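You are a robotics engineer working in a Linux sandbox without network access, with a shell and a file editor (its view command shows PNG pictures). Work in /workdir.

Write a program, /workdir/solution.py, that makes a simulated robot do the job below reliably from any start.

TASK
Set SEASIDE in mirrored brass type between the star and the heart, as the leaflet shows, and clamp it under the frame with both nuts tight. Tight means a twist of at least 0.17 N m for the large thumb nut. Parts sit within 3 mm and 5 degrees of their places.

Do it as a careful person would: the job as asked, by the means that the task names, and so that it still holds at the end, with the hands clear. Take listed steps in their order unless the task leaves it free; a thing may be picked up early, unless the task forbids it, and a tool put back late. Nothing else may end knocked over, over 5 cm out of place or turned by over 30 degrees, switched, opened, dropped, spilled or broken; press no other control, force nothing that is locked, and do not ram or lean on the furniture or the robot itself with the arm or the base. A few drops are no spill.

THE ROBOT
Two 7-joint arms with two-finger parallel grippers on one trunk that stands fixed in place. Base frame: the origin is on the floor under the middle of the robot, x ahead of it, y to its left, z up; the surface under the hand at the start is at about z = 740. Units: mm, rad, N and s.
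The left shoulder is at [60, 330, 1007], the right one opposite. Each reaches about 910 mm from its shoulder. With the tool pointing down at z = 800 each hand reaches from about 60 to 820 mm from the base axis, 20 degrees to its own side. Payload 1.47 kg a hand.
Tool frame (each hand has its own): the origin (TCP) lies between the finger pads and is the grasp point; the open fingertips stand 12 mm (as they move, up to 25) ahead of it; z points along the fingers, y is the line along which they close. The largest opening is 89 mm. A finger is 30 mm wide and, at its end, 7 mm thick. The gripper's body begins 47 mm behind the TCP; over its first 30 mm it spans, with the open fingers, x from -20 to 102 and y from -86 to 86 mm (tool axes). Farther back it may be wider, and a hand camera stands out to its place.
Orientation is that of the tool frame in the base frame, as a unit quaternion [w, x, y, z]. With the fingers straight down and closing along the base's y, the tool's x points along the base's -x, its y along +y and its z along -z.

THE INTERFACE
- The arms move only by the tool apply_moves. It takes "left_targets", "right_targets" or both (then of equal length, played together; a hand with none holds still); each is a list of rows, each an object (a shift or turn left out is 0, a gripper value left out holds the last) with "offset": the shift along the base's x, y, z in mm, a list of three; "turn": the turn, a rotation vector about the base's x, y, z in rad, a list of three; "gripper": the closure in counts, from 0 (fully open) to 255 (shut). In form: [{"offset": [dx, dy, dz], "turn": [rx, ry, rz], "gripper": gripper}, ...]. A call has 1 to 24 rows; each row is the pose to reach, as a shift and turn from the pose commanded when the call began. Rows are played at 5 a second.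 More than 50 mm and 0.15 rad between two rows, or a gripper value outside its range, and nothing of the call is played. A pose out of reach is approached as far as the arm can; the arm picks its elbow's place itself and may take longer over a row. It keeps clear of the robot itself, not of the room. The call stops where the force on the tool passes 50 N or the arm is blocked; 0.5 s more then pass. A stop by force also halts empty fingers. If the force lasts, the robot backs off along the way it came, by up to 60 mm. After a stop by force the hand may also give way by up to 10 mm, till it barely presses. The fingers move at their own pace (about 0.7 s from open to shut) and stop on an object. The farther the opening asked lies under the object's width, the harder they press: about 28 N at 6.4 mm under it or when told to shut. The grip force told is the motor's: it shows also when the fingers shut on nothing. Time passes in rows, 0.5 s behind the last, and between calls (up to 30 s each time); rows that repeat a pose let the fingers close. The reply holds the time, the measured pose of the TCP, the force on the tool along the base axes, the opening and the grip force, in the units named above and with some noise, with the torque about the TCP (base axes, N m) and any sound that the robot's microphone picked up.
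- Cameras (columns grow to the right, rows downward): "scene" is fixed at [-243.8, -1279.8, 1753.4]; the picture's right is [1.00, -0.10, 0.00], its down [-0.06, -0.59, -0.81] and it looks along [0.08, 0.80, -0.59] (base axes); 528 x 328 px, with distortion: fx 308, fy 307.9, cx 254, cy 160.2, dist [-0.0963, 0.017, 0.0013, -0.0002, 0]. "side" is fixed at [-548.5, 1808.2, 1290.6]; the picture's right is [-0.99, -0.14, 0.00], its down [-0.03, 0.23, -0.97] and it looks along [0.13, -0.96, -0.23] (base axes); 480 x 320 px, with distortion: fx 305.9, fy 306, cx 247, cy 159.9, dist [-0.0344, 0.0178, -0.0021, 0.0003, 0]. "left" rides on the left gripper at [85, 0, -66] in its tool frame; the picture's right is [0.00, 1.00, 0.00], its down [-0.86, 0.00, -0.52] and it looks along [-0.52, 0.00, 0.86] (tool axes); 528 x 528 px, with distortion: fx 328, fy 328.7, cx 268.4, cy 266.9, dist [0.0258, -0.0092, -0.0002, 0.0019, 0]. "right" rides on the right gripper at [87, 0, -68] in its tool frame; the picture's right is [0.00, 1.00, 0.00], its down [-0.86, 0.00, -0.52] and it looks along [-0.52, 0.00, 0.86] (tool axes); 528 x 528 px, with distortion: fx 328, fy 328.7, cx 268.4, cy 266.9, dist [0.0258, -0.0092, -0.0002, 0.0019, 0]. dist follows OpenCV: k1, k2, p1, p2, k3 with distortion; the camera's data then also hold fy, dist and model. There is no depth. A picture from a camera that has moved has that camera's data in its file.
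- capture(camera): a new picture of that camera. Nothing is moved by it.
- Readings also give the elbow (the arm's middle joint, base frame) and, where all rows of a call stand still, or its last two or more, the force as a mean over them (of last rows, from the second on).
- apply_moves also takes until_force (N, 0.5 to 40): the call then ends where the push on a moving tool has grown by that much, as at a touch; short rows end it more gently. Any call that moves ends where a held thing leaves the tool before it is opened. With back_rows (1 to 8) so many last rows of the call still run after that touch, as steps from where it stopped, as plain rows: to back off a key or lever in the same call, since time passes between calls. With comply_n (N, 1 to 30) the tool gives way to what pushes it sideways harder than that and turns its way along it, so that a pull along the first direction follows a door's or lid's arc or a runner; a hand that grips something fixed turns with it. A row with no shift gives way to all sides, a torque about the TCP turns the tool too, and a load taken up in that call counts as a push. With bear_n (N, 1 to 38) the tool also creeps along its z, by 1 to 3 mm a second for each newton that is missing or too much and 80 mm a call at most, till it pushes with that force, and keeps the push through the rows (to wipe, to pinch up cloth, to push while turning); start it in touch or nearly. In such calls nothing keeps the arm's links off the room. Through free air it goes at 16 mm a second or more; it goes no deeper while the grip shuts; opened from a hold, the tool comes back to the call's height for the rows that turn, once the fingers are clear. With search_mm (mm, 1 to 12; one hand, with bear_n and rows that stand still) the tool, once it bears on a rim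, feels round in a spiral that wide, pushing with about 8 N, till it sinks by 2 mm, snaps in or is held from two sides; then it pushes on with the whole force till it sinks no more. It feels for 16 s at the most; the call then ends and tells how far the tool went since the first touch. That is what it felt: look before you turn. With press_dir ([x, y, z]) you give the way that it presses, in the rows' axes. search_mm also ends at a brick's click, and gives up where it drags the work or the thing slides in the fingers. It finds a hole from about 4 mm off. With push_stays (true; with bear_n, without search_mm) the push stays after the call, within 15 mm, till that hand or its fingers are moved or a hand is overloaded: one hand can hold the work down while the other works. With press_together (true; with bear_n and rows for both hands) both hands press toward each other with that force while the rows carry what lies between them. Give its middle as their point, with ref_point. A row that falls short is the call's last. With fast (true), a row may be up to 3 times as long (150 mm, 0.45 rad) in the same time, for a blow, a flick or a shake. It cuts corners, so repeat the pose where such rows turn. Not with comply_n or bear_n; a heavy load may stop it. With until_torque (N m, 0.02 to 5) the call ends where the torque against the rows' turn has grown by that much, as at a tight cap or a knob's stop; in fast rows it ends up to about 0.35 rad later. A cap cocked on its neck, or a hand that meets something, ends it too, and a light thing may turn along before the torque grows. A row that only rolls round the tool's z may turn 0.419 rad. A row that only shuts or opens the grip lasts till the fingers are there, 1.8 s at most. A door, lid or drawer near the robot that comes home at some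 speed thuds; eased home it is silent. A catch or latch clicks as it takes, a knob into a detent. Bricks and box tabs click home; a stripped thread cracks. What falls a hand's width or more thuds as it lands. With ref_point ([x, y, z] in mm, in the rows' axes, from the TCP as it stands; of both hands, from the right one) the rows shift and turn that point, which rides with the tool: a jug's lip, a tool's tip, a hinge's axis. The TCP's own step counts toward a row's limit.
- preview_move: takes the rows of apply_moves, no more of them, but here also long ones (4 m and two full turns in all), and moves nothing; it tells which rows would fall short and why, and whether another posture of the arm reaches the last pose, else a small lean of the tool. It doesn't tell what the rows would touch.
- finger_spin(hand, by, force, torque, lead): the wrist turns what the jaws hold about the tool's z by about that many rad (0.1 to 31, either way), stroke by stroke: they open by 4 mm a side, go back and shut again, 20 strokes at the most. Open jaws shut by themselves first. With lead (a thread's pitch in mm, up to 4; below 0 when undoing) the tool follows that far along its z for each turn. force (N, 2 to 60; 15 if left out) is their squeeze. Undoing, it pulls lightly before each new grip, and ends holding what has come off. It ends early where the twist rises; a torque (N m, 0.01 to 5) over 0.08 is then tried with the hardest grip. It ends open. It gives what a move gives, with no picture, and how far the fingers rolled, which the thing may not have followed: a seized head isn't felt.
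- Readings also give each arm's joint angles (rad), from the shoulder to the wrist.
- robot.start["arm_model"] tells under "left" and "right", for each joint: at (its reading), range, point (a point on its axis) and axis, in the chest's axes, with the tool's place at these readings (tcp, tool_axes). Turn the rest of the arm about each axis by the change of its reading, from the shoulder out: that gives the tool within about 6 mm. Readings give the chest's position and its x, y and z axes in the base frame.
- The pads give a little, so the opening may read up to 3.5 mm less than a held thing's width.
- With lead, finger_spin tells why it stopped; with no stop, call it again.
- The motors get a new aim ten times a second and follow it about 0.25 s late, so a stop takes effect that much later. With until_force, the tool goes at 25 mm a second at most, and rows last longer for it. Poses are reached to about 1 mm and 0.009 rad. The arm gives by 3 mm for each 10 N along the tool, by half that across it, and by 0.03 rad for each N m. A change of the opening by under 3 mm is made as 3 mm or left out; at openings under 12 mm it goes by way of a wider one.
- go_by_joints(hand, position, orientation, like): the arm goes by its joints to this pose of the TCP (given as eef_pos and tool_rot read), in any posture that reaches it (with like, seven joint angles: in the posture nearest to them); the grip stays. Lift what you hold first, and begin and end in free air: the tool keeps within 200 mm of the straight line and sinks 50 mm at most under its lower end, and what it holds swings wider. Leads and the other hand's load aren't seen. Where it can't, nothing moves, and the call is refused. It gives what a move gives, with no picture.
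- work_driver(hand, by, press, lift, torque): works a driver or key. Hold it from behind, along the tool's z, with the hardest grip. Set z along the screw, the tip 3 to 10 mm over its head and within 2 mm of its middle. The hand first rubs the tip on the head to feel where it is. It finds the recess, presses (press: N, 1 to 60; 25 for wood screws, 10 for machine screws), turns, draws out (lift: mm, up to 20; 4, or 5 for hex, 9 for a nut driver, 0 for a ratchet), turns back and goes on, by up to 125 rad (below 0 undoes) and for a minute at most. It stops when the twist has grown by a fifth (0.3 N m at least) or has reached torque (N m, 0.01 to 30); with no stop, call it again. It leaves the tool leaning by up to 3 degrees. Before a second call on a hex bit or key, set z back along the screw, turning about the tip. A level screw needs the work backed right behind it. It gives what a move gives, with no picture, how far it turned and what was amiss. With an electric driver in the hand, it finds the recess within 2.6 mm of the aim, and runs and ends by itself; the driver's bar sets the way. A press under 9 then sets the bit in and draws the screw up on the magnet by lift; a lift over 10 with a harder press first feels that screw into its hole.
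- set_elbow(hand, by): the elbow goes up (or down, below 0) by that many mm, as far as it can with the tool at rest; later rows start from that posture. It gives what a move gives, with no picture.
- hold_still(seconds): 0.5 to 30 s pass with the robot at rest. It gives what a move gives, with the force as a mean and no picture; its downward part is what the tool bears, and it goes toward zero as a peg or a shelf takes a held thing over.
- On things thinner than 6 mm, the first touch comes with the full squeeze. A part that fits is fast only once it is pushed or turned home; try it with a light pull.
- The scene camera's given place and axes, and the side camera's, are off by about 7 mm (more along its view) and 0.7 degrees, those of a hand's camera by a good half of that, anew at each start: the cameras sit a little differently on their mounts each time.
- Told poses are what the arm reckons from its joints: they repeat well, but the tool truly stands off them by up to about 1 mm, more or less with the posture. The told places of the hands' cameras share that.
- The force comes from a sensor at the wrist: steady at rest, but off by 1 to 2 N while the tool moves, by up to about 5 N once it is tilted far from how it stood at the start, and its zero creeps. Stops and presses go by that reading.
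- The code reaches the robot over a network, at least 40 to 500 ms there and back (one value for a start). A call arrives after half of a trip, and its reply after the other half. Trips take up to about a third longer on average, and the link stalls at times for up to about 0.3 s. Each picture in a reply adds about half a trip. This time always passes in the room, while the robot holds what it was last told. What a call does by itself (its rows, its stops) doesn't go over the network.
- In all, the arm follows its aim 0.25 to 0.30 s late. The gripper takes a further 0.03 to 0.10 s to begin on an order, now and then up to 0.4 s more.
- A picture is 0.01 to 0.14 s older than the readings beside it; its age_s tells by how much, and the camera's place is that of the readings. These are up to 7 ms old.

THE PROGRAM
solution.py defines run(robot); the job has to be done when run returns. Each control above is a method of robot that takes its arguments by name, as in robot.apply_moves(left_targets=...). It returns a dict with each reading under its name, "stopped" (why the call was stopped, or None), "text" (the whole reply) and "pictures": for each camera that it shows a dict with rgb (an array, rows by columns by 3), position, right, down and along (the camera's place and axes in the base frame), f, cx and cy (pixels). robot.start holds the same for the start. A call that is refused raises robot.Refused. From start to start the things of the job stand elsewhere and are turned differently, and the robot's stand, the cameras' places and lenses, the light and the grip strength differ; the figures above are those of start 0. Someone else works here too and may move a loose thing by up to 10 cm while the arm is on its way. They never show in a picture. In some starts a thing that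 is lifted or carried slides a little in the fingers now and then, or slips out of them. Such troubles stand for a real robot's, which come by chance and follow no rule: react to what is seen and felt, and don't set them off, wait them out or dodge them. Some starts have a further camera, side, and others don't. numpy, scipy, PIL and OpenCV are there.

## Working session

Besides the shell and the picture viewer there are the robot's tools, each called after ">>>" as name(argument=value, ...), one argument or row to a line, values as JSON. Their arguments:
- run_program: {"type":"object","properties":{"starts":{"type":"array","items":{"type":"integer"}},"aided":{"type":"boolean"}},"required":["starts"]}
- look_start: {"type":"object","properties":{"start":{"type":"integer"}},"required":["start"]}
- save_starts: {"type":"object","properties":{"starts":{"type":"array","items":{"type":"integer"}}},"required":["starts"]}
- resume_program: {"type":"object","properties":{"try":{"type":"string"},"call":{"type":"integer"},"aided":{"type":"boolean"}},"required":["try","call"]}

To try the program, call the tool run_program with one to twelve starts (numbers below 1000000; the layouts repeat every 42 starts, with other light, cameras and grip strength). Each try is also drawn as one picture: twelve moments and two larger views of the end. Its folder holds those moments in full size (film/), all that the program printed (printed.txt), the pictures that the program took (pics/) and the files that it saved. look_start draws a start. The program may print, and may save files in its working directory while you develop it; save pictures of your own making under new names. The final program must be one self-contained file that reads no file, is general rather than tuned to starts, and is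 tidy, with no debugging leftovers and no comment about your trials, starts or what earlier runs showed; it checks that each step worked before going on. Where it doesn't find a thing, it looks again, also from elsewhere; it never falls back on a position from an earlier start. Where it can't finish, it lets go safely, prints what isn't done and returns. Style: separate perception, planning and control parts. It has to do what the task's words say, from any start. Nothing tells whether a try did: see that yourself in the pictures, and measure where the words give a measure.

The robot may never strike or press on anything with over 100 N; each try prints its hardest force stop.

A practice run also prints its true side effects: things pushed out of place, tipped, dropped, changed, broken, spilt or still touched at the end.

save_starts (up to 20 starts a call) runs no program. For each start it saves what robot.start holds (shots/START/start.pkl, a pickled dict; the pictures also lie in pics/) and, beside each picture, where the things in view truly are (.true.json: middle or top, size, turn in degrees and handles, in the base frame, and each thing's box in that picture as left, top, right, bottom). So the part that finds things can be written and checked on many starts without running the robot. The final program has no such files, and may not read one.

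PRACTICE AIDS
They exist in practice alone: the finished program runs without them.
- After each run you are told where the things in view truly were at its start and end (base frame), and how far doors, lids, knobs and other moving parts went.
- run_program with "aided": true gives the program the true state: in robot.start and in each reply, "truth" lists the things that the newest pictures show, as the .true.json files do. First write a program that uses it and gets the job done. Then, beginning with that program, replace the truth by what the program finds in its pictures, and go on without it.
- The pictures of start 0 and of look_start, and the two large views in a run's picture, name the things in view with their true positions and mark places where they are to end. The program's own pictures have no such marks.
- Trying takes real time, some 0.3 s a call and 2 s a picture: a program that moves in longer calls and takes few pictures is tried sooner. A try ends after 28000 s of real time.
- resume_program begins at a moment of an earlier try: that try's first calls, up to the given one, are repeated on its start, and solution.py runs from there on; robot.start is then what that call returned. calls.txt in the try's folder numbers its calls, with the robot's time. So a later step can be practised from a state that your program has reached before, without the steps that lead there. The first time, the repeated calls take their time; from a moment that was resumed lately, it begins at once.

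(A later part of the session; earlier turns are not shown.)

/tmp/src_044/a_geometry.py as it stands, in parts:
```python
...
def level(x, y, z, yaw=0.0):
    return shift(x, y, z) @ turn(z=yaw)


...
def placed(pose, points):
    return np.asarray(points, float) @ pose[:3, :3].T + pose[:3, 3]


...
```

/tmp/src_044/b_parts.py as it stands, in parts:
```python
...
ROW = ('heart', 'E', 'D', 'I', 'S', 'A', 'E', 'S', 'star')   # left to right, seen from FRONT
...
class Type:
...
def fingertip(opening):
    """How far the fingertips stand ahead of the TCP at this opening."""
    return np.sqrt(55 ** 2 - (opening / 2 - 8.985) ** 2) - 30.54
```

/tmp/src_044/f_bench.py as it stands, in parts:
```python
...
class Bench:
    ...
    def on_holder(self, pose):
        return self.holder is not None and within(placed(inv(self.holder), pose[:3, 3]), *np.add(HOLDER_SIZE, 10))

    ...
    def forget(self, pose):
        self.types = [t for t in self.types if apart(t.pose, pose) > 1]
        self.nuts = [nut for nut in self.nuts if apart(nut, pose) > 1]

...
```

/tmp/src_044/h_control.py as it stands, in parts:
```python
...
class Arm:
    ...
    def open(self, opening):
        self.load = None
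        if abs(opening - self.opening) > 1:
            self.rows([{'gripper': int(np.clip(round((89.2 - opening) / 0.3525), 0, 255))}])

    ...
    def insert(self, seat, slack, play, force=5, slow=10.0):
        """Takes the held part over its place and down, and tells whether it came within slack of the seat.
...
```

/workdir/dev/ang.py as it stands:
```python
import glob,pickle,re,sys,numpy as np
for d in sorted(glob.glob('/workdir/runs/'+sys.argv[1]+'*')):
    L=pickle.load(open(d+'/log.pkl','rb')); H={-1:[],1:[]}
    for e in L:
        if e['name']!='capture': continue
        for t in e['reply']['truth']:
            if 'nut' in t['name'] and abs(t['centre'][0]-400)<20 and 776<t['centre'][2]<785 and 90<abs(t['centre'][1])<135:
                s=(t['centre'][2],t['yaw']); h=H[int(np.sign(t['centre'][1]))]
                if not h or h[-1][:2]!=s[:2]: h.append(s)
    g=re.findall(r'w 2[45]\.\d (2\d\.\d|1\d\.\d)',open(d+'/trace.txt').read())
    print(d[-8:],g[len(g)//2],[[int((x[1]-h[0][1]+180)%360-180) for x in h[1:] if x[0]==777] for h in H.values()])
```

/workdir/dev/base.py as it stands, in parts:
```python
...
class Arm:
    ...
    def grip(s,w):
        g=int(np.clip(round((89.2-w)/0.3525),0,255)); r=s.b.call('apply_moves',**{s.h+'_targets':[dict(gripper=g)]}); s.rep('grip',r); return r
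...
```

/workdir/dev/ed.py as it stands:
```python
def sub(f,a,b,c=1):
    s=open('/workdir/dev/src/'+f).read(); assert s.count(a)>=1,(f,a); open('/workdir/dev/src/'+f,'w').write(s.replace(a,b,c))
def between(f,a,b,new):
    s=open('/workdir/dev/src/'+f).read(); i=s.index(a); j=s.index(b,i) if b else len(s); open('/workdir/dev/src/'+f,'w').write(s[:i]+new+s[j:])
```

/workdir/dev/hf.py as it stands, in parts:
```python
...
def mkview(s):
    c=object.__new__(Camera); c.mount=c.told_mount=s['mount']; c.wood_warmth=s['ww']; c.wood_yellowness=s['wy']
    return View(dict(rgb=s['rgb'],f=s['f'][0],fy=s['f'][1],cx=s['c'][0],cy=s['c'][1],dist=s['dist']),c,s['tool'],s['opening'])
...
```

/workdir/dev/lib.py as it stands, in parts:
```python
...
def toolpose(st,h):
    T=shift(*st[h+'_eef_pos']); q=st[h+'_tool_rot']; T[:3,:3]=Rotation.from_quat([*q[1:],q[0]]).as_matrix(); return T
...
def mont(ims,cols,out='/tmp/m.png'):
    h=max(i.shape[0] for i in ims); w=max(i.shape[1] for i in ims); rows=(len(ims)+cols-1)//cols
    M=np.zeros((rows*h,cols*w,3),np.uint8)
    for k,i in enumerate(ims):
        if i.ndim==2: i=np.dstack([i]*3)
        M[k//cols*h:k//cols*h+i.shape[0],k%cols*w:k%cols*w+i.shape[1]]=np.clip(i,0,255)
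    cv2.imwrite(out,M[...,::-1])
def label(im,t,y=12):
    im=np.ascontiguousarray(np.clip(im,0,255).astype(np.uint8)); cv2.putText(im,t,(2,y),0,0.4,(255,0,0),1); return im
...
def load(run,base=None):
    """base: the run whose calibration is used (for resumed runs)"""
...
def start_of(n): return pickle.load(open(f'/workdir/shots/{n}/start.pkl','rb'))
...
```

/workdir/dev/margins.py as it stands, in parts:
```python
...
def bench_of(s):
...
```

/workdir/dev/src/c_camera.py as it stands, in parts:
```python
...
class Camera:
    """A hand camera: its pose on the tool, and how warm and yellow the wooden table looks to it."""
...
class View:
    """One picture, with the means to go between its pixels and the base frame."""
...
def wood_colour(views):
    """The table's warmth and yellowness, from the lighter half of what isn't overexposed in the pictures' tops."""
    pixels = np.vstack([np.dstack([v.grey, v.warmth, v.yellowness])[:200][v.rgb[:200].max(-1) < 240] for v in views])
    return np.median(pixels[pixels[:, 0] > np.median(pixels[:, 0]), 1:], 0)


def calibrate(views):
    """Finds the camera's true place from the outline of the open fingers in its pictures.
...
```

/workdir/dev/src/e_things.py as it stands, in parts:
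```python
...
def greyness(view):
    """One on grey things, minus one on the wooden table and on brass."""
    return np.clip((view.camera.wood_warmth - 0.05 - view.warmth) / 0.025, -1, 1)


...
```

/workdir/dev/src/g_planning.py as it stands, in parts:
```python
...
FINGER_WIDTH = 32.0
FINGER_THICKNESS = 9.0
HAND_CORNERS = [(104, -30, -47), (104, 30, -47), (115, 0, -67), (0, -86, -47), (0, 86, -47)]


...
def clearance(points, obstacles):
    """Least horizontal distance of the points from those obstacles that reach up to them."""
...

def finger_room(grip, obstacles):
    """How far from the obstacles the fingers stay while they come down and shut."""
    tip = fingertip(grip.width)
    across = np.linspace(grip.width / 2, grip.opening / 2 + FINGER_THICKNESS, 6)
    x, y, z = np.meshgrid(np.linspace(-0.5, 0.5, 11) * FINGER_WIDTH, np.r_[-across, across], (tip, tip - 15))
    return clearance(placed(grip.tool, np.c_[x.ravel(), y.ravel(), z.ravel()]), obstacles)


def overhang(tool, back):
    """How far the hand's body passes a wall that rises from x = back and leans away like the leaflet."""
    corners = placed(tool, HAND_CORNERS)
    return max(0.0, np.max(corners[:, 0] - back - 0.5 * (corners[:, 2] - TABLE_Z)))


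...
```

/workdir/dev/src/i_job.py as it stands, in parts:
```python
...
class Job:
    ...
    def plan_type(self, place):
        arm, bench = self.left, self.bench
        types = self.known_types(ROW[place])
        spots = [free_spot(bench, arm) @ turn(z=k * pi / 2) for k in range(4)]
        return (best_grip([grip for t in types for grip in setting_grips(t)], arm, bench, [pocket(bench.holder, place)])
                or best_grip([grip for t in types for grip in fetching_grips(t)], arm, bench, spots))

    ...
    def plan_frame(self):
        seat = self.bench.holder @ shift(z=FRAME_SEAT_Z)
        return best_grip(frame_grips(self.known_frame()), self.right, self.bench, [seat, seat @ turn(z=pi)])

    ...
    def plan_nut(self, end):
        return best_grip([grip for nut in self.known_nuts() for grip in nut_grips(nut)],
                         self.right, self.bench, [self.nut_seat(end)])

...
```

```bash
cd /workdir/dev; python3 ang.py 058 2>&1 | tail -14; grep -n "SETBACK" /workdir/runs/058_start479/trace.txt | cut -c1-200
```

```text
start425 21.3 [[-22, -23], [-24]]
start449 27.6 [[-25, -29], [-26]]
start477 25.8 [[-26, -27], [-27]]
start479 27.8 [[-25], [-23, -27]]
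start481 28.1 [[-24, -27], [-24]]
start499 28.3 [[-26, -27], [-27]]
start519 28.0 [[-23, -27], [-25]]
start540 27.8 [[-27], [-28, -32]]
start541 28.2 [[-26, -30], [-27]]
start548 28.5 [[-26], [-25, -29]]
start553 27.8 [[-30], [-28, -29]]
start556 28.2 [[-27, -28], [-27]]
69:# 66 SETBACK set_type [1] the left hand missed its grip 
139:# 130 SETBACK set_type [3] the fingers met something on the way down 
159:# 149 SETBACK set_type [3] the fingers met something on the way down 
179:# 168 SETBACK set_type [3] the fingers met something on the way down 
```

```bash
cd /workdir/dev; cat tr.sh; cat sm.sh; cat rec.py
```

```text
#!/bin/bash
# tr.sh RUN FROM TO : notes and truth changes (add m for moves too)
d=$(ls -d /workdir/runs/$1* | head -1)
awk -v a=$2 -v b=$3 -v m=$4 '$2>=a && $2<=b && ($1!="." || m=="m") && $3!="snapshot" && $3!="pockets" && $3!="row"' $d/trace.txt | sed 's/apply_moves/am/; s/go_by_joints/gj/; s/-0\.0/0/g; s/\.0\b//g; s/letter //g' | cut -c1-${W:-190}
#!/bin/bash
# sm.sh RUNPREFIX : one-line summaries
for d in /workdir/runs/$1*; do python3 - $d <<'P'
import sys,re
d=sys.argv[1]; t=open(d+'/trace.txt').read()
ins=' '.join(('%s/%.0f'%(a,float(x))).replace('0/','').replace('-0','0') for a,x in re.findall(r'insert (\S+) (\S+)',t))
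g=re.findall(r'w 1[78]\.\d (2\d\.\d|1\d\.\d)',t)
print(d.split('/')[-1],'grip',g[len(g)//2] if g else '','|',ins,'|',' '.join(a[0].upper()+b for a,b in re.findall(r'# \d+ (tight|loose) (\w+)',t)),'| seated',*re.findall(r'seated (\S+)',t),'DONE' if 'finished' in t else '')
for l in t.split('\n'):
    if 'SETBACK' in l or 'Error:' in l: print('    ',l[:150])
P
done


# ---- development recorder ----
import pickle as _pk, traceback as _tb, time as _tm
_LOG=[]; _OUT=open('trace.txt','w'); _N=[0]; _TRUTH={}
def _f(a):
    if isinstance(a,np.ndarray) and a.shape==(4,4):
        e=np.degrees(Rotation.from_matrix(a[:3,:3]).as_euler('xyz')); return '<%.1f %.1f %.1f|%.1f %.1f %.1f>'%(*a[:3,3],*e)
    if isinstance(a,(np.ndarray,list,tuple)): return '['+' '.join(_f(x) for x in a)+']'
    if isinstance(a,(float,np.floating)): return '%.2f'%a
    if isinstance(a,Type): return a.glyph+_f(a.pose)
    return str(a)
def note(*a): print('#',_N[0],*map(_f,a),file=_OUT,flush=True)
_SNAP={}
def _ser(o):
    if isinstance(o,_Rec): return ('@robot',)
    if isinstance(o,(np.ndarray,np.generic,int,float,str,bool,type(None))): return o.copy() if isinstance(o,np.ndarray) else o
    if isinstance(o,dict): return {k:_ser(v) for k,v in o.items() if k not in('pictures','truth','text')}
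    if isinstance(o,(list,tuple,set)): return type(o)(_ser(v) for v in o)
    return ('@obj',type(o).__name__,_ser(vars(o)))
def _des(o,robot):
    if isinstance(o,tuple) and len(o) and isinstance(o[0],str) and o[0]=='@robot': return robot
    if isinstance(o,tuple) and len(o) and isinstance(o[0],str) and o[0]=='@obj':
        x=object.__new__(globals()[o[1]]); vars(x).update(_des(o[2],robot))
        if o[1]=='Job': x.arms=(x.left,x.right)
        return x
    if isinstance(o,dict): return {k:_des(v,robot) for k,v in o.items()}
    if isinstance(o,(list,tuple,set)): return type(o)(_des(v,robot) for v in o)
    return o
def tag(*a):
    if a[0]=='snapshot': _SNAP[_N[0]]=_ser(a[1]); note('snapshot',*a[1].steps[0][1:]); return
    _LOG[-1].setdefault('tags',[]).append(_ser(a))
class _Rec:
    def __init__(s,r):
        s._r=r; s.start=r.start; s.Refused=r.Refused; _LOG.append(dict(name='start',n=0,reply=r.start))
    def __getattr__(s,name):
        f=getattr(s._r,name)
        def g(**k):
            _N[0]+=1; r=f(**k)
            _LOG.append(dict(name=name,n=_N[0],reply=r))
            if name=='capture':
                ch=[]
                for t in r.get('truth',[]):
                    key=(t['name'],tuple(t.get('centre',())),t.get('yaw'),t.get('tilt'))
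                    if key not in _TRUTH and len(_TRUTH)>0: ch.append('%s%s y%s t%s'%key)
                    _TRUTH[key]=1
                if ch: print('T',_N[0],'; '.join(ch),file=_OUT)
            elif name!='hold_still':
                h=k.get('hand') or ('left' if 'left_targets' in k else 'right')
                ex=[l for l in r['text'].split('\n') if not l.startswith(('left','right','chest','time','the commanded','stopped'))]
                print('.',_N[0],name,h[0],{a:b for a,b in k.items() if not isinstance(b,list) and a!='hand'} or '',r['time'],r[h+'_eef_pos'],'F',r[h+'_force'],'w',r[h+'_gripper_width'],r[h+'_finger_force'],(r['stopped'] or '').split('; the commanded')[0].replace('stopped in ','').replace(' (left hand)','').replace(' (right hand)','').replace('the force on the tool changed by as much as was asked','TOUCH'),ex or '',file=_OUT,flush=True)
            return r
        return g
_run=run
def run(robot):
    try: (globals().get('dev_run') or _run)(_Rec(robot))
    except Exception:
        _tb.print_exc(file=_OUT); print(_tb.format_exc()[-90:])
    _OUT.flush(); _pk.dump(_LOG,open('log.pkl','wb')); _pk.dump(_SNAP,open('snap.pkl','wb'))
```

```bash
cd /workdir/dev; W=200 ./tr.sh 058_start479 112 200 m
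```

```text
. 112 am l  187.8 [400.9, -31.3, 857.4] F [0.1, 0.2, 0.2] w 30 0.1  
. 113 am l  189 [403.9, -98.7, 857.3] F [0.2, 0.3, 0.4] w 30 0  
T 115 d type(401, -39, 766) y92 t0
# 115 plan <591.4 339.3 747.3|0 0 84.5> <7 0 34.5|180 0 0> 25 15.69
. 116 gj l  193.6 [586.7, 279.6, 856.3] F [0.1, 0.3, 0.3] w 30 0  
. 117 am l  194.7 [586.7, 279.5, 856.3] F [0.2, 0.2, 0.3] w 25.2 0.1  
# 119 plan <589.8 337.9 747.3|0 0 -95.9> <7 0 34.5|180 0 180> 25 21.64
. 120 gj l  198.2 [584.1, 278.4, 857.3] F [0.1, 0.1, 0.1] w 25.2 0  
# 122 plan <589.6 337.9 747.3|0 0 84> <7 0 34.5|180 0 0> 25 16.24
. 123 gj l  200.9 [583.8, 279.3, 857.1] F [0.1, 0.1, 0.1] w 25.2 0  
# 125 plan <589.6 337.9 747.3|0 0 -96.1> <7 0 34.5|180 0 180> 25 21.60
. 126 gj l  203.6 [583.8, 279.3, 857.1] F [0.2, 0.1, 0.3] w 25.2 0.2  
# 128 plan <589.6 337.9 747.3|0 0 -96.1> <7 0 34.5|180 0 180> 25 21.59
. 129 am l  206.5 [588.7, 330.3, 857.3] F [0.1, -0.1, 0.1] w 25.2 0  
. 130 am l {'until_force': 5} 210.7 [589.7, 330.1, 785.1] F [0.2, 0.4, 0.3] w 25.2 0.1 row 16: TOUCH 
# 130 SETBACK set_type [3] the fingers met something on the way down 
. 131 am l  211.8 [588.6, 331.1, 785.1] F [0.2, 0.3, 0.2] w 33.2 0  
. 132 am l  213.4 [589, 331.3, 857.3] F [0.1, 0.3, 0.4] w 33.2 0.1  
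. 133 gj l  216.7 [399.8, -18.6, 857.4] F [0.1, 0.4, 0.3] w 33.2 0  
. 134 am l  217.8 [396.9, 42.7, 857.2] F [0, 0.3, 0.2] w 33.2 0.1  
T 136 e type(623, 343, 760) y176 t0
. 137 gj l  222.6 [495.1, 331.4, 980.4] F [0.3, 0.1, 0.3] w 33.2 0.1  
. 138 am l  223.9 [495, 331.1, 980.2] F [0.2, 0.2, 0.2] w 88.8 0.1  
# 140 strays []
. 141 gj l  228.2 [304.7, 3.8, 979.4] F [0.2, 0.4, 0.2] w 88.8 0  
# 143 strays []
# 143 plan <591.3 338.6 747.3|0 0 83.6> <7 0 34.5|180 0 180> 25 16.69
. 144 gj l  233.7 [597.2, 396.1, 856.6] F [0, 0.2, 0.4] w 88.8 0.1  
. 145 am l  235.8 [597.4, 397, 856.6] F [0.1, 0.3, 0.3] w 25.6 0.1  
# 147 plan <590.1 338.7 747.3|0 0 84.1> <7 0 34.5|180 0 180> 25 15.45
. 148 am l  238.6 [590.9, 345.9, 857.1] F [0.2, 0.2, 0.2] w 25.6 0  
. 149 am l {'until_force': 5} 242.4 [590.3, 346.1, 787.5] F [0.2, 0.5, 0.8] w 25.6 0.2 row 16: TOUCH 
# 149 SETBACK set_type [3] the fingers met something on the way down 
. 150 am l  243.5 [590.3, 346, 787.4] F [0.3, 0.2, 0.3] w 33.6 0.1  
. 151 am l  245 [590.3, 345.1, 856.8] F [0.5, 0.2, 0.2] w 33.6 0  
. 152 gj l  247.1 [399.3, -17, 857.2] F [0.2, 0.4, 0.1] w 33.6 0.2  
. 153 am l  248.1 [396.8, 42.8, 856.6] F [0, 0.1, 0.2] w 33.6 0.1  
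T 155 e type(626, 343, 760) y173 t0
. 156 gj l  253 [497.7, 345.9, 980] F [0.2, -0.1, 0.1] w 33.6 0.1  
. 157 am l  254.3 [497.6, 345.6, 979.8] F [0.2, -0.1, 0.1] w 88.1 0.1  
# 159 strays []
. 160 gj l  258.8 [305, 3.6, 980] F [0.2, -0.1, 0] w 88.1 0.1  
# 162 strays []
# 162 plan <591.7 339 747.3|0 0 83.7> <7 0 34.5|180 0 0> 30 10.17
. 163 gj l  266.2 [585.9, 280.3, 856.8] F [-0.1, 0, 0.2] w 88.1 0.1  
. 164 am l  267.5 [585.8, 280.1, 856.8] F [-0.1, 0.2, 0.2] w 30 0.2  
# 166 plan <589.7 337.7 747.3|0 0 84.1> <7 0 34.5|180 0 0> 30 9.01
. 167 am l  270.3 [590.6, 344.8, 857] F [0.2, 0, 0.2] w 30 0  
. 168 am l {'until_force': 5} 274.2 [590.6, 344.9, 787.4] F [0, 0.2, 1] w 30 0 row 16: TOUCH 
# 168 SETBACK set_type [3] the fingers met something on the way down 
. 169 am l  275.3 [590.6, 344.9, 787.4] F [-0.2, 0.3, 0.4] w 37.9 0.2  
. 170 am l  276.7 [590.2, 345, 856.9] F [0.3, 0, -0.1] w 37.9 0.1  
. 171 gj l  280 [399.7, -17, 857] F [0.4, 0.5, 0.2] w 37.9 0  
. 172 am l  281.1 [397.2, 43.1, 857] F [-0.1, 0.2, 0] w 37.9 0.1  
T 174 e type(629, 342, 760) y174 t0
. 175 gj l  286 [498.1, 346.5, 980.1] F [0.1, 0.1, 0.3] w 37.9 0  
. 176 am l  287.3 [498.2, 346.3, 980.2] F [0, 0, 0.3] w 88.8 0  
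# 178 strays []
. 179 gj l  292 [304.6, 4, 980] F [0.3, 0.1, 0.2] w 88.8 0  
# 181 strays []
# 181 plan <591.4 338.6 747.3|0 0 -95.9> <7 0 34.5|180 0 0> 30 10.84
. 182 gj l  297.4 [596.6, 396.5, 857.4] F [0.2, 0.2, 0.1] w 88.8 0  
. 183 am l  299.4 [596.6, 397.5, 856.8] F [0.1, -0.1, 0.2] w 30.8 0.1  
# 185 plan <589.5 338.8 747.3|0 0 -95.8> <7 0 34.5|180 0 0> 30 9.76
. 186 am l  302.2 [588.1, 332.1, 856.8] F [0.1, 0.5, 0.1] w 30.8 0.1  
. 187 am l {'until_force': 5} 306.2 [588.5, 331.9, 781.4] F [0.2, 0.1, 0.2] w 30.8 0.2  
. 188 am l  307.4 [588.6, 331.9, 781.7] F [0.2, 0.3, 0.5] w 18.1 28.2  
. 189 am l  308.7 [588.4, 331.9, 824.6] F [0.2, 0.2, -0.8] w 18.1 27.8  
. 190 am l  313.4 [434.2, -21.6, 823.7] F [0.5, 0.6, -0.5] w 18.1 27.9  
. 191 am l  314.9 [402.8, -92.1, 824.6] F [0.3, 0.2, -0.5] w 18.1 28.2  
T 193 i type(403, -99, 803) y91 t0
. 194 am l  318 [399.4, -9.9, 823.9] F [0.1, 0.2, -0.6] w 18.1 27.9  
. 195 am l {'until_force': 5} 321.3 [399.8, -10.4, 787.9] F [0.4, -0.2, 0.5] w 18.1 27.8 row 12: TOUCH 
# 195 insert 0 0.20 <0.2 0 -0.2|-0.1 -0.1 -0.1>
. 196 am l  322.4 [399.8, -10.4, 787.8] F [0.3, 0.2, 0.4] w 30 0.1  
. 197 am l  323.8 [399.6, -10.1, 856.6] F [0.3, -0.2, 0.2] w 30 0.1  
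. 198 am l  324.9 [402.4, -77.6, 856.6] F [0.2, 0.3, 0.6] w 30 0  
T 200 i type(400, -18, 766) y92 t0
# 200 plan <677.4 348.9 747.3|0 0 80.5> <7 0 34.5|180 0 0> 30 2.60
```

```bash
cd /workdir/dev; cat plan_all.py; cat margins.py | head -60; grep -n "^T.* e type" /workdir/runs/058_start479/trace.txt | cut -c1-200 | head
```

```text
from lib import *
import json
class R: Refused=RuntimeError
def truth(s):
    T={}
    for f in glob.glob(f'/workdir/shots/{s}/pics/*.true.json'):
        d=json.load(open(f)); L=[v for v in d.values() if isinstance(v,list)][0]
        for t in L: T[(t['name'],tuple(t['centre']))]=t
    return list(T.values())
if __name__=='__main__':
  for s in range(int(sys.argv[1]),int(sys.argv[2])):
    r=R(); r.start=pickle.load(open(f'/workdir/shots/{s}/start.pkl','rb'))
    job=Job(r); b=job.bench; H=None
    for t in truth(s):
        n=t['name']; c=t['centre']; yaw=radians(t.get('yaw',0))
        if n.endswith(' type'): b.types.append(Type(gname(n),level(c[0],c[1],BOARD_Z,yaw),1))
        if n=='clamp frame': b.frame=level(c[0],c[1],c[2]-3,yaw)
        if 'thumb nut' in n: b.nuts.append(level(c[0],c[1],BOARD_Z))
        if n=='type holder': H=level(c[0],c[1],TABLE_Z,yaw)
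    if H is None or b.frame is None or len(b.nuts)<2: print(s,'incomplete',H is None,b.frame is None,len(b.nuts),len(b.types)); 
    if b.frame is None: continue
    b.note_area(); out=[]
    T0,N0=list(b.types),list(b.nuts)
    if H is not None:
        b.holder=H; gap=(np.mean([t.pose[1, 3] for t in b.types]) + b.frame[1, 3]) / 2
        goals = [level(WORK_X, 0, TABLE_Z, yaw) for yaw in (pi / 2, -pi / 2)]
        drawn_out = level(WORK_X, gap, TABLE_Z, yaw_of(H))
        for arm in (job.left,job.right):
            g=best_grip([g for g in holder_grips(H) if arm.kinematics.slides(g.tool, drawn_out @ g.hold)],arm,b,goals)
            out.append('h%s'%('-' if g is None else '%.0f'%g.cost))
    for yaw in (pi/2,-pi/2):
        b.types,b.nuts=list(T0),list(N0); b.filled=0; b.framed=False; b.screwed=set()
        b.holder=level(400,0,740,yaw); out.append('|')
        for p in range(9):
            if not any(t.glyph==ROW[p] for t in b.types): out.append('?'); b.filled=p+1; continue
            g=job.plan_type(p); f=''
            if g is not None and not b.on_holder(g.goal):
                b.forget(g.part); b.types.append(Type(ROW[p],g.goal,1)); g=job.plan_type(p); f='f'
            if g is None or not b.on_holder(g.goal): out.append('FAIL%d'%p); continue
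            out.append(f+'%.0f'%g.cost); b.forget(g.part); b.filled=p+1
        g=job.plan_frame(); out.append('FAILframe' if g is None else 'F%.0f'%g.cost); b.framed=True
        for e in (-1,1):
            if not b.nuts: continue
            g=job.plan_nut(e); out.append('FAILnut' if g is None else 'N%.0f'%g.cost)
            if g: b.forget(g.part); b.screwed.add(e)
    print(s,*out,flush=True)
from lib import *
def layout(s):
    T={}
    for k in range(s,1000,42):
        if os.path.exists(f'/workdir/shots/{k}'):
            for t in truth_of(k): T.setdefault((t['name'],round(t['centre'][0]/8),round(t['centre'][1]/8)),t)
    for d in glob.glob('/workdir/runs/0[2-4]*'):
        if int(d.split('start')[-1])%42==s and os.path.exists('/tmp/sv_'+os.path.basename(d)+'.pkl'):
            for e in pickle.load(open('/tmp/sv_'+os.path.basename(d)+'.pkl','rb'))[:4]:
                for t in e['truth'] or []: T.setdefault((t['name'],round(t['centre'][0]/8),round(t['centre'][1]/8)),t)
    L=[]
    for t in T.values():
        if not any(u['name']==t['name'] and norm(np.subtract(u['centre'],t['centre']))<12 for u in L): L.append(t)
    return L
def bench_of(s):
    r=FakeRobot(); r.start=start_of(s); job=Job(r); b=job.bench; H=None
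    for t in layout(s):
        n=t['name']; c=t['centre']; yaw=radians(t.get('yaw') or 0)
        if n.endswith(' type'): b.types.append(Type(gname(n),level(c[0],c[1],BOARD_Z,yaw),1))
        if n=='clamp frame': b.frame=level(c[0],c[1],c[2]-5.7,yaw)
        if 'thumb nut' in n: b.nuts.append(level(c[0],c[1],BOARD_Z))
        if n=='type holder' and H is None: H=level(c[0],c[1],TABLE_Z,yaw)
    b.note_area(); return job,b,H
def outward(pose,k,d):
    w=pose[:2,3]-k.shoulder[:2]; return shift(*w/norm(w)*d)@pose
def margin(ok):
    last=-1
    for d in (0,10,20,30,45,60,100):
        if not ok(d): break
        last=d
    return last
4:T 4 star type(662.0, 218.0, 760.0) y-90.0 t0; letter s type(715.0, 276.0, 760.0) y-4.0 t0; letter e type(590.0, 398.0, 760.0) y-82.0 t0; letter a type(590.0, 218.0, 760.0) y-90.0 t0; letter s type(6
75:T 72 letter e type(623.0, 342.0, 760.0) y177.0 t0
93:T 91 letter e type(405.0, -140.0, 803.0) y91.0 t0
102:T 98 letter e type(402.0, -59.0, 766.0) y92.0 t0
145:T 136 letter e type(623.0, 343.0, 760.0) y176.0 t0
165:T 155 letter e type(626.0, 343.0, 760.0) y173.0 t0
185:T 174 letter e type(629.0, 342.0, 760.0) y174.0 t0
267:T 245 letter e type(396.0, 93.0, 803.0) y92.0 t0
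276:T 252 letter e type(398.0, 46.0, 766.0) y92.0 t0
373:T 332 letter s type(397.0, 67.0, 766.0) y-88.0 t0; letter e type(401.0, -59.0, 766.0) y92.0 t0; letter i type(400.0, -17.0, 766.0) y92.0 t0; large thumb nut(403.0, -108.0, 783.0) y-93.0 t0
```

```bash
cd /workdir/dev; cp -r src /tmp/src_058; cat > /tmp/b.py <<'EOF'
from margins import *
import margins, lib
old=lib.finger_room
def new(grip, obstacles):
    def room(thickness, above_tip):
        across = np.linspace(grip.width / 2, grip.opening / 2 + thickness, 6)
        along = fingertip(grip.width) - np.array([above_tip, above_tip + 15])
        x, y, z = np.meshgrid(np.linspace(-0.5, 0.5, 11) * FINGER_WIDTH, np.r_[-across, across], along)
        return clearance(placed(grip.tool, np.c_[x.ravel(), y.ravel(), z.ravel()]), obstacles)
    return min(room(9,0), room(12,7))
for s in range(42):
    res=[]
    for fn in (old,new):
        lib.finger_room=fn
        job,b,H=bench_of(s); out=[]
        b.holder=level(400,0,740,pi/2)
        for p in range(9):
            if not any(t.glyph==ROW[p] for t in b.types): out.append('?'); b.filled=p+1; continue
            g=job.plan_type(p); f=''
            if g is not None and not b.on_holder(g.goal):
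                b.forget(g.part); b.types.append(Type(ROW[p],g.goal,1)); g=job.plan_type(p); f='f'
            if g is None or not b.on_holder(g.goal): out.append('FAIL%d'%p); continue
            out.append(f+'%.0f'%g.cost); b.forget(g.part); b.filled=p+1
        g=job.plan_frame(); out.append('FAILframe' if g is None else 'F%.0f'%g.cost); b.framed=True
        for e in (-1,1):
            if not b.nuts: continue
            g=job.plan_nut(e); out.append('FAILnut' if g is None else 'N%.0f'%g.cost)
            if g: b.forget(g.part); b.screwed.add(e)
        res.append(out)
    print(s,*[a if a==c else a+'>'+c for a,c in zip(*res)],flush=True)
EOF
time ./py /tmp/b.py
```

```text
0 10 7 11 4 4 10 10 7 10 F4 N4 N4
1 10 7 9 4 4 10 10 7 10 F4 N4 N4
2 10 7 4 4 4 10 10 4 10 F4 N4 N4
3 8 4 5 4 4 10 7 5 10 F4 N4 N4
4 10 7 4 4 4 10 10 4 10 F4 N4 N4
5 10 10 4 4 4 4 10 7 10 F4 N4 N4
6 10 4 f4 4 7 10 10 15 10 F4 N4 N4
7 5>11 7 4 4 4 10 10 7 10 F4 N4 N4
8 4 7 f4 4 7 10 10 f4 10 F4 N4 N4
9 10 7 8 7 4 10 10 7 10 F4 N4 N4
10 10 7 4 4 4 10 10 7 4 F4 N4 N4
11 10 7 4 4 4 10 10 4 10 F4 N4 N4
12 10 9 f4 4 5 10 10 f4 10 F4 N4 N4
13 10 7 4 4 4 10 10 7 10 F4 N4 N4
14 4>5 7 4 4 4 10 10 7 10 F4 N4 N4
15 10 10 17 4 5 10 22>f8 23 10 F19 N4 N4
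16 10 5>8 f6 4 5 10 10 f6 10 F19 N4 N4
17 10 7 4 4 4 10 10 7 10 F4 N4 N4
18 10 7 4 4 4 10 10 7 10 F4 N4 N4
19 10 5 4 4 4 10 7 5 10 F4 N4 N4
20 4 4 12 4 7 10 9 f6 10 F4 N4 N4
21 9 7 f4 4 7 10 10 f4 7 F4 N4 N4
22 10 10 4 4 4 10 10 7 10 F4 N4 N4
23 10 7 9 4 4 10 8 7 10 F4 N4 N4
24 10 7 f4 4 7 10 10 f4 5 F4 N4 N4
25 10 7 4 4 7 10 10 7 6 F4 N4 N4
26 10 7>10 4 4 4 10 10>12 7 8 F4 N4 N4
27 10 7 9 4 4 10 10 7 10 F4 N4 N4
28 10 7 4 4 4 4 10 7 10 F4 N4 N4
29 10 7 f4 4 7 10 10 f4 10 F4 N4 N4
30 10 7 8 4 4 10 10 5 7 F4 N4 N4
31 10 7 9 4 4 10 8 7 10 F4 N4 N4
32 10 4 f4 4 7 10 7>10 f4 4 F4 N4 N4
33 10 10 4 4 4 10 12>18 7 10 F4 N4 N4
34 10 4 4 4 5 10 10 5 10 F4 N4 N4
35 10 9 4 4 4 10 10 4 10 F4 N4 N4
36 5 5 8>11 4 4 10 7 7 10 F4 N4 N4
37 10 7 4 4 4 10 10 4 10 F4 N4 N4
38 10 4 f4 4 7 10 4 f4 10 F4 N4 N4
39 10 7 4 4 4 10 10 7 10 F4 N4 N4
40 10 7 4 4 4 10 10 5 10 F4 N4 N4
41 10 8 4 4 4 10 10 7 5 F4 N4 N4
real	1m5.860s
user	1m5.090s
sys	0m0.675s
```

```bash
cd /workdir/dev; cat > /tmp/e.py <<'EOF'
import sys; sys.path.insert(0,'/workdir/dev')
from ed import *
between('g_planning.py','def finger_room(grip, obstacles):','def overhang(',
'''def finger_room(grip, obstacles):
    """How far from the obstacles the fingers stay while they come down and shut."""
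    def room(above_tip, thickness):
        across = np.linspace(grip.width / 2, grip.opening / 2 + thickness, 6)
        along = fingertip(grip.width) - above_tip - np.array([0, 15])
        x, y, z = np.meshgrid(np.linspace(-0.5, 0.5, 11) * FINGER_WIDTH, np.r_[-across, across], along)
        return clearance(placed(grip.tool, np.c_[x.ravel(), y.ravel(), z.ravel()]), obstacles)
    return min(room(0, FINGER_THICKNESS), room(*FINGER_SHOULDER))


''')
sub('g_planning.py','FINGER_THICKNESS = 9.0\n','FINGER_THICKNESS = 9.0\nFINGER_SHOULDER = (7.0, 12.0)   # how far above its tip a finger gets thicker, and how thick\n')
EOF
cat ed.py; python3 /tmp/e.py; sed -n 108,135p src/g_planning.py
cat > /tmp/b.py <<'EOF'
from lib import *
ims=[]
for s in (548,540,477,553,556,541,479,481,425,449,519,499):
    V=load(f'058_start{s}')
    out=[]
    for h in ('left','right'):
        vs=[v for v in V.values() if v.side==h]; c=vs[0].camera
        # true wood colour from a view with much bare table
        un=[(v.rgb[:200].max(-1)<240).mean() for v in vs[:2]]
        out.append('%s warm %.3f yel %.3f unclipped %.2f %.2f'%(h[0],c.wood_warmth,c.wood_yellowness,*un))
        if s in (548,540,477) and h=='right':
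            for v in vs[:2]: ims.append(label(cv2.resize(v.rgb,(330,330)),f'{s} {v.n}')); ims.append(cv2.resize(127+127*greyness(v),(330,330)))
    print(s,*out,sep=' | ')
mont(ims,4)
EOF
./py /tmp/b.py
```

```text
def sub(f,a,b,c=1):
    s=open('/workdir/dev/src/'+f).read(); assert s.count(a)>=1,(f,a); open('/workdir/dev/src/'+f,'w').write(s.replace(a,b,c))
def between(f,a,b,new):
    s=open('/workdir/dev/src/'+f).read(); i=s.index(a); j=s.index(b,i) if b else len(s); open('/workdir/dev/src/'+f,'w').write(s[:i]+new+s[j:])
    """
    lowest = FINGER_WIDTH / 2 * abs(np.sin(lean)) + (width / 2 + FINGER_THICKNESS) * abs(np.sin(cant))
    return shift(x, 0, tip_z + lowest) @ attitude(yaw, lean) @ turn(x=cant) @ shift(z=-fingertip(width))


def clearance(points, obstacles):
    """Least horizontal distance of the points from those obstacles that reach up to them."""
    least, lowest = np.inf, points[:, 2].min()
    for pose, size in obstacles:
        if pose[2, 3] + size[2] > lowest - 1.2:
            outside = np.abs((points - pose[:3, 3]) @ pose[:3, :2]) - size[:2] / 2
            least = min(least, norm(np.maximum(outside, 0), axis=-1).min())
    return least


def finger_room(grip, obstacles):
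    """How far from the obstacles the fingers stay while they come down and shut."""
    def room(above_tip, thickness):
        across = np.linspace(grip.width / 2, grip.opening / 2 + thickness, 6)
        along = fingertip(grip.width) - above_tip - np.array([0, 15])
        x, y, z = np.meshgrid(np.linspace(-0.5, 0.5, 11) * FINGER_WIDTH, np.r_[-across, across], along)
        return clearance(placed(grip.tool, np.c_[x.ravel(), y.ravel(), z.ravel()]), obstacles)
    return min(room(0, FINGER_THICKNESS), room(*FINGER_SHOULDER))


def overhang(tool, back):
    """How far the hand's body passes a wall that rises from x = back and leans away like the leaflet."""
    corners = placed(tool, HAND_CORNERS)
548 | l warm 0.157 yel 0.097 unclipped 1.00 1.00 | r warm 0.117 yel 0.064 unclipped 0.91 0.71
540 | l warm 0.094 yel 0.062 unclipped 0.98 0.99 | r warm 0.172 yel 0.078 unclipped 0.74 0.63
477 | l warm 0.107 yel 0.062 unclipped 0.85 0.91 | r warm 0.100 yel 0.067 unclipped 0.12 0.13
553 | l warm 0.116 yel 0.074 unclipped 1.00 1.00 | r warm 0.156 yel 0.083 unclipped 0.53 0.90
556 | l warm 0.126 yel 0.072 unclipped 0.86 0.83 | r warm 0.132 yel 0.071 unclipped 1.00 1.00
541 | l warm 0.133 yel 0.076 unclipped 1.00 1.00 | r warm 0.175 yel 0.083 unclipped 0.95 0.78
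479 | l warm 0.048 yel 0.032 unclipped 0.99 1.00 | r warm 0.078 yel 0.047 unclipped 1.00 1.00
481 | l warm 0.067 yel 0.047 unclipped 1.00 1.00 | r warm 0.056 yel 0.040 unclipped 1.00 1.00
425 | l warm 0.169 yel 0.091 unclipped 0.73 0.98 | r warm 0.103 yel 0.073 unclipped 0.98 1.00
449 | l warm 0.120 yel 0.072 unclipped 1.00 1.00 | r warm 0.133 yel 0.070 unclipped 1.00 1.00
519 | l warm 0.072 yel 0.045 unclipped 0.67 1.00 | r warm 0.101 yel 0.052 unclipped 1.00 1.00
499 | l warm 0.054 yel 0.036 unclipped 1.00 1.00 | r warm 0.068 yel 0.040 unclipped 1.00 1.00
```

View /tmp/m.png

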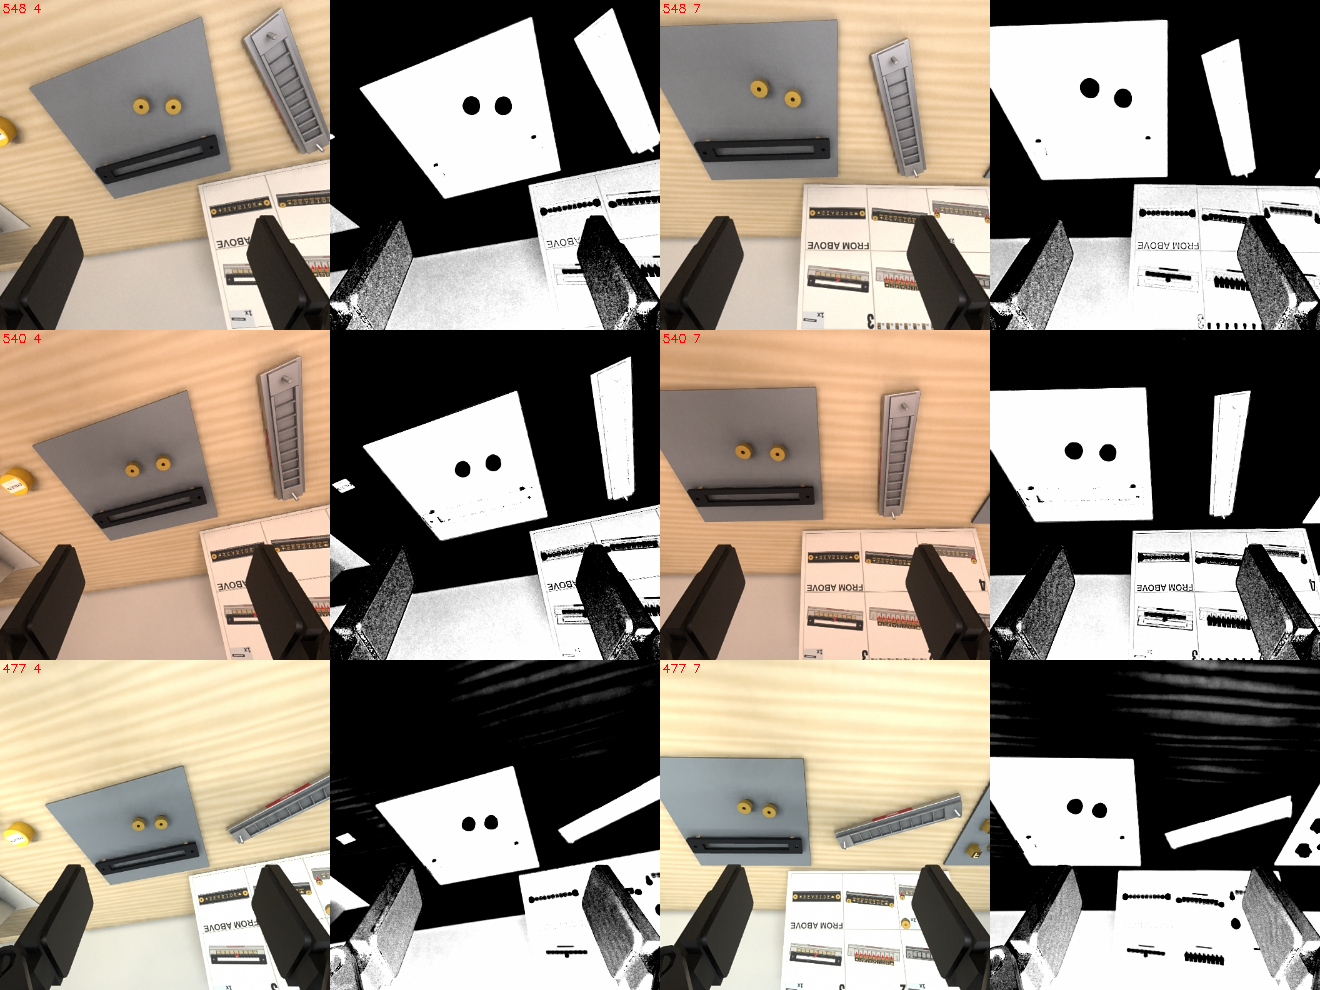

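```bash
cd /workdir/dev; cat hf.py; ls /tmp/sv_*.pkl | wc -l; cat > /tmp/b.py <<'EOF'
from hf import *
def new(views):
    pixels = np.vstack([np.dstack([v.rgb.max(-1), v.warmth, v.yellowness])[:250].reshape(-1, 3) for v in views])
    light, warmth = pixels[:, 0], pixels[:, 1]
    paled = np.median(warmth[light >= np.median(light)])
    wood = pixels[(warmth > paled - 0.02) & (warmth < paled + 0.1)]
    return np.median(wood[wood[:, 0] <= max(245, np.percentile(wood[:, 0], 5)), 1:], 0)
class Q: pass
def scaled(v,g):
    q=Q(); q.rgb=np.clip(v.rgb*g,0,255); q.grey=q.rgb.mean(-1); q.warmth=(q.rgb[...,0]-q.rgb[...,2])/(3*q.grey+10); q.yellowness=(q.rgb[...,1]-q.rgb[...,2])/(3*q.grey+10); return q
R=[]
for f in sorted(glob.glob('/tmp/sv_*.pkl')):
    E=pickle.load(open(f,'rb'))
    for h in ('left','right'):
        es=[e for e in E if e['side']==h][:2]
        if len(es)<2: continue
        vs=[mkview(e) for e in es]
        top=np.percentile(np.vstack([v.rgb[:200].max(-1) for v in vs]),75)
        if top>235: continue
        ref=wood_colour(vs); row=[]
        for target in (top,250,270,290,310):
            q=[scaled(v,target/top) for v in vs]
            try: o=wood_colour(q)
            except Exception: o=np.full(2,np.nan)
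            row.append([*(o-ref),*(new(q)-ref)])
        R.append(row)
R=np.array(R); print(R.shape)
np.set_printoptions(precision=3)
for k,t in enumerate(('as is',250,270,290,310)):
    print(t,'old warm',np.nanpercentile(R[:,k,0],[0,5,50,95,100]),'new warm',np.percentile(R[:,k,2],[0,5,50,95,100]),'new yel',np.percentile(R[:,k,3],[0,50,100]))
EOF
./py /tmp/b.py 2>&1 | grep -v Warn | tail -12
```

```text
from lib import *
def mkview(s):
    c=object.__new__(Camera); c.mount=c.told_mount=s['mount']; c.wood_warmth=s['ww']; c.wood_yellowness=s['wy']
    return View(dict(rgb=s['rgb'],f=s['f'][0],fy=s['f'][1],cx=s['c'][0],cy=s['c'][1],dist=s['dist']),c,s['tool'],s['opening'])
def cases():
    for f in sorted(glob.glob('/tmp/hf_*.pkl')):
        yield f[8:-4],pickle.load(open(f,'rb'))
88
(165, 5, 4)
as is old warm [0. 0. 0. 0. 0.] new warm [0.002 0.002 0.005 0.013 0.015] new yel [0.001 0.003 0.01 ]
250 old warm [-0.122 -0.118  0.004  0.01   0.014] new warm [0.004 0.006 0.009 0.02  0.022] new yel [0.003 0.006 0.015]
270 old warm [-0.126 -0.123  0.     0.013  0.017] new warm [0.004 0.006 0.012 0.021 0.024] new yel [0.002 0.008 0.015]
290 old warm [-0.127 -0.125 -0.114  0.014  0.018] new warm [-0.006  0.     0.012  0.021  0.025] new yel [-0.009  0.008  0.015]
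310 old warm [-0.127 -0.125 -0.117  0.015  0.02 ] new warm [-0.069 -0.019  0.01   0.02   0.025] new yel [-0.042  0.006  0.014]
```

```bash
cd /workdir/dev; python3 - <<'EOF'
s=open('/tmp/b.py').read()
a=s.index('def new'); b=s.index('class Q')
s=s[:a]+'''def new(views):
    pixels = np.vstack([np.dstack([v.rgb.max(-1), v.warmth, v.yellowness])[:200].reshape(-1, 3) for v in views])
    def lighter_half(pixels): return np.median(pixels[pixels[:, 0] >= np.median(pixels[:, 0]), 1:], 0)
    wood = pixels[np.abs(pixels[:, 1] - lighter_half(pixels)[0] - 0.035) < 0.065]
    return lighter_half(wood[wood[:, 0] <= max(240, np.percentile(wood[:, 0], 3))])
'''+s[b:]+'''
for r in ('058_start477','058_start548','058_start540','058_start553','049_start351'):
    V=load(r)
    for h in ('left','right'):
        vs=[v for v in V.values() if v.side==h][:2]; print(r,h,wood_colour(vs),new(vs))
for n in (548,477,540):
    st=start_of(n); p=st['pictures']['right']; T=toolpose(st,'right'); v=View(p,Camera(p,T),T,89); print(n,wood_colour([v]),new([v]))
'''
open('/tmp/b.py','w').write(s)
EOF
./py /tmp/b.py 2>&1 | grep -v Warn | tail -22
```

```text
(165, 5, 4)
as is old warm [0. 0. 0. 0. 0.] new warm [-0.006 -0.003 -0.001  0.003  0.006] new yel [-0.005 -0.001  0.004]
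250 old warm [-0.122 -0.118  0.004  0.01   0.014] new warm [0.    0.002 0.007 0.019 0.022] new yel [0.    0.005 0.015]
270 old warm [-0.126 -0.123  0.     0.013  0.017] new warm [-0.001  0.002  0.01   0.022  0.026] new yel [-0.001  0.007  0.017]
290 old warm [-0.127 -0.125 -0.114  0.014  0.018] new warm [-0.11  -0.002  0.012  0.022  0.031] new yel [-0.065  0.008  0.018]
310 old warm [-0.127 -0.125 -0.117  0.015  0.02 ] new warm [-0.121 -0.071  0.01   0.021  0.025] new yel [-0.072  0.006  0.014]
058_start477 left [0.107 0.062] [0.107 0.062]
058_start477 right [0.1   0.067] [0.1   0.067]
058_start548 left [0.157 0.097] [0.158 0.097]
058_start548 right [0.117 0.064] [0.118 0.065]
058_start540 left [0.094 0.062] [0.092 0.06 ]
058_start540 right [0.172 0.078] [0.17  0.077]
058_start553 left [0.116 0.074] [0.114 0.072]
058_start553 right [0.156 0.083] [0.154 0.082]
049_start351 left [0.143 0.082] [0.144 0.083]
049_start351 right [0.115 0.067] [0.115 0.067]
548 [0.008 0.   ] [0.117 0.065]
477 [0.098 0.066] [0.097 0.066]
540 [0.172 0.079] [0.172 0.079]
```

```bash
cd /workdir/dev; cat > /tmp/e.py <<'EOF'
import sys; sys.path.insert(0,'/workdir/dev')
from ed import *
between('c_camera.py','def wood_colour(views):','def calibrate(',
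'''def wood_colour(views):
    """The table's warmth and yellowness.  It is the lightest thing in the pictures' tops, and pales if overexposed."""
    def lighter_half(pixels):
        return np.median(pixels[pixels[:, 0] >= np.median(pixels[:, 0]), 1:], 0)

    tops = np.vstack([np.dstack([v.rgb.max(-1), v.warmth, v.yellowness])[:200].reshape(-1, 3) for v in views])
    excess = tops[:, 1] - lighter_half(tops)[0]
    wood = tops[(excess > -0.03) & (excess < 0.1)]
    return lighter_half(wood[wood[:, 0] <= max(240, np.percentile(wood[:, 0], 3))])


''')
EOF
python3 /tmp/e.py; ./build.sh final; cd /workdir; awk 'length>120' solution.py | head; grep -nE "truth|pickle|note\(|tag\(|_tb|open\(['\"]|TODO|start [0-9]" solution.py | head; python3 -m pyflakes solution.py 2>&1 | head; cp solution.py /tmp/final_059.py; rm -rf /tmp/src_059; cp -r dev/src /tmp/src_059
```

```text
1966 ../solution.py
python3.13: No module named pyflakes
```

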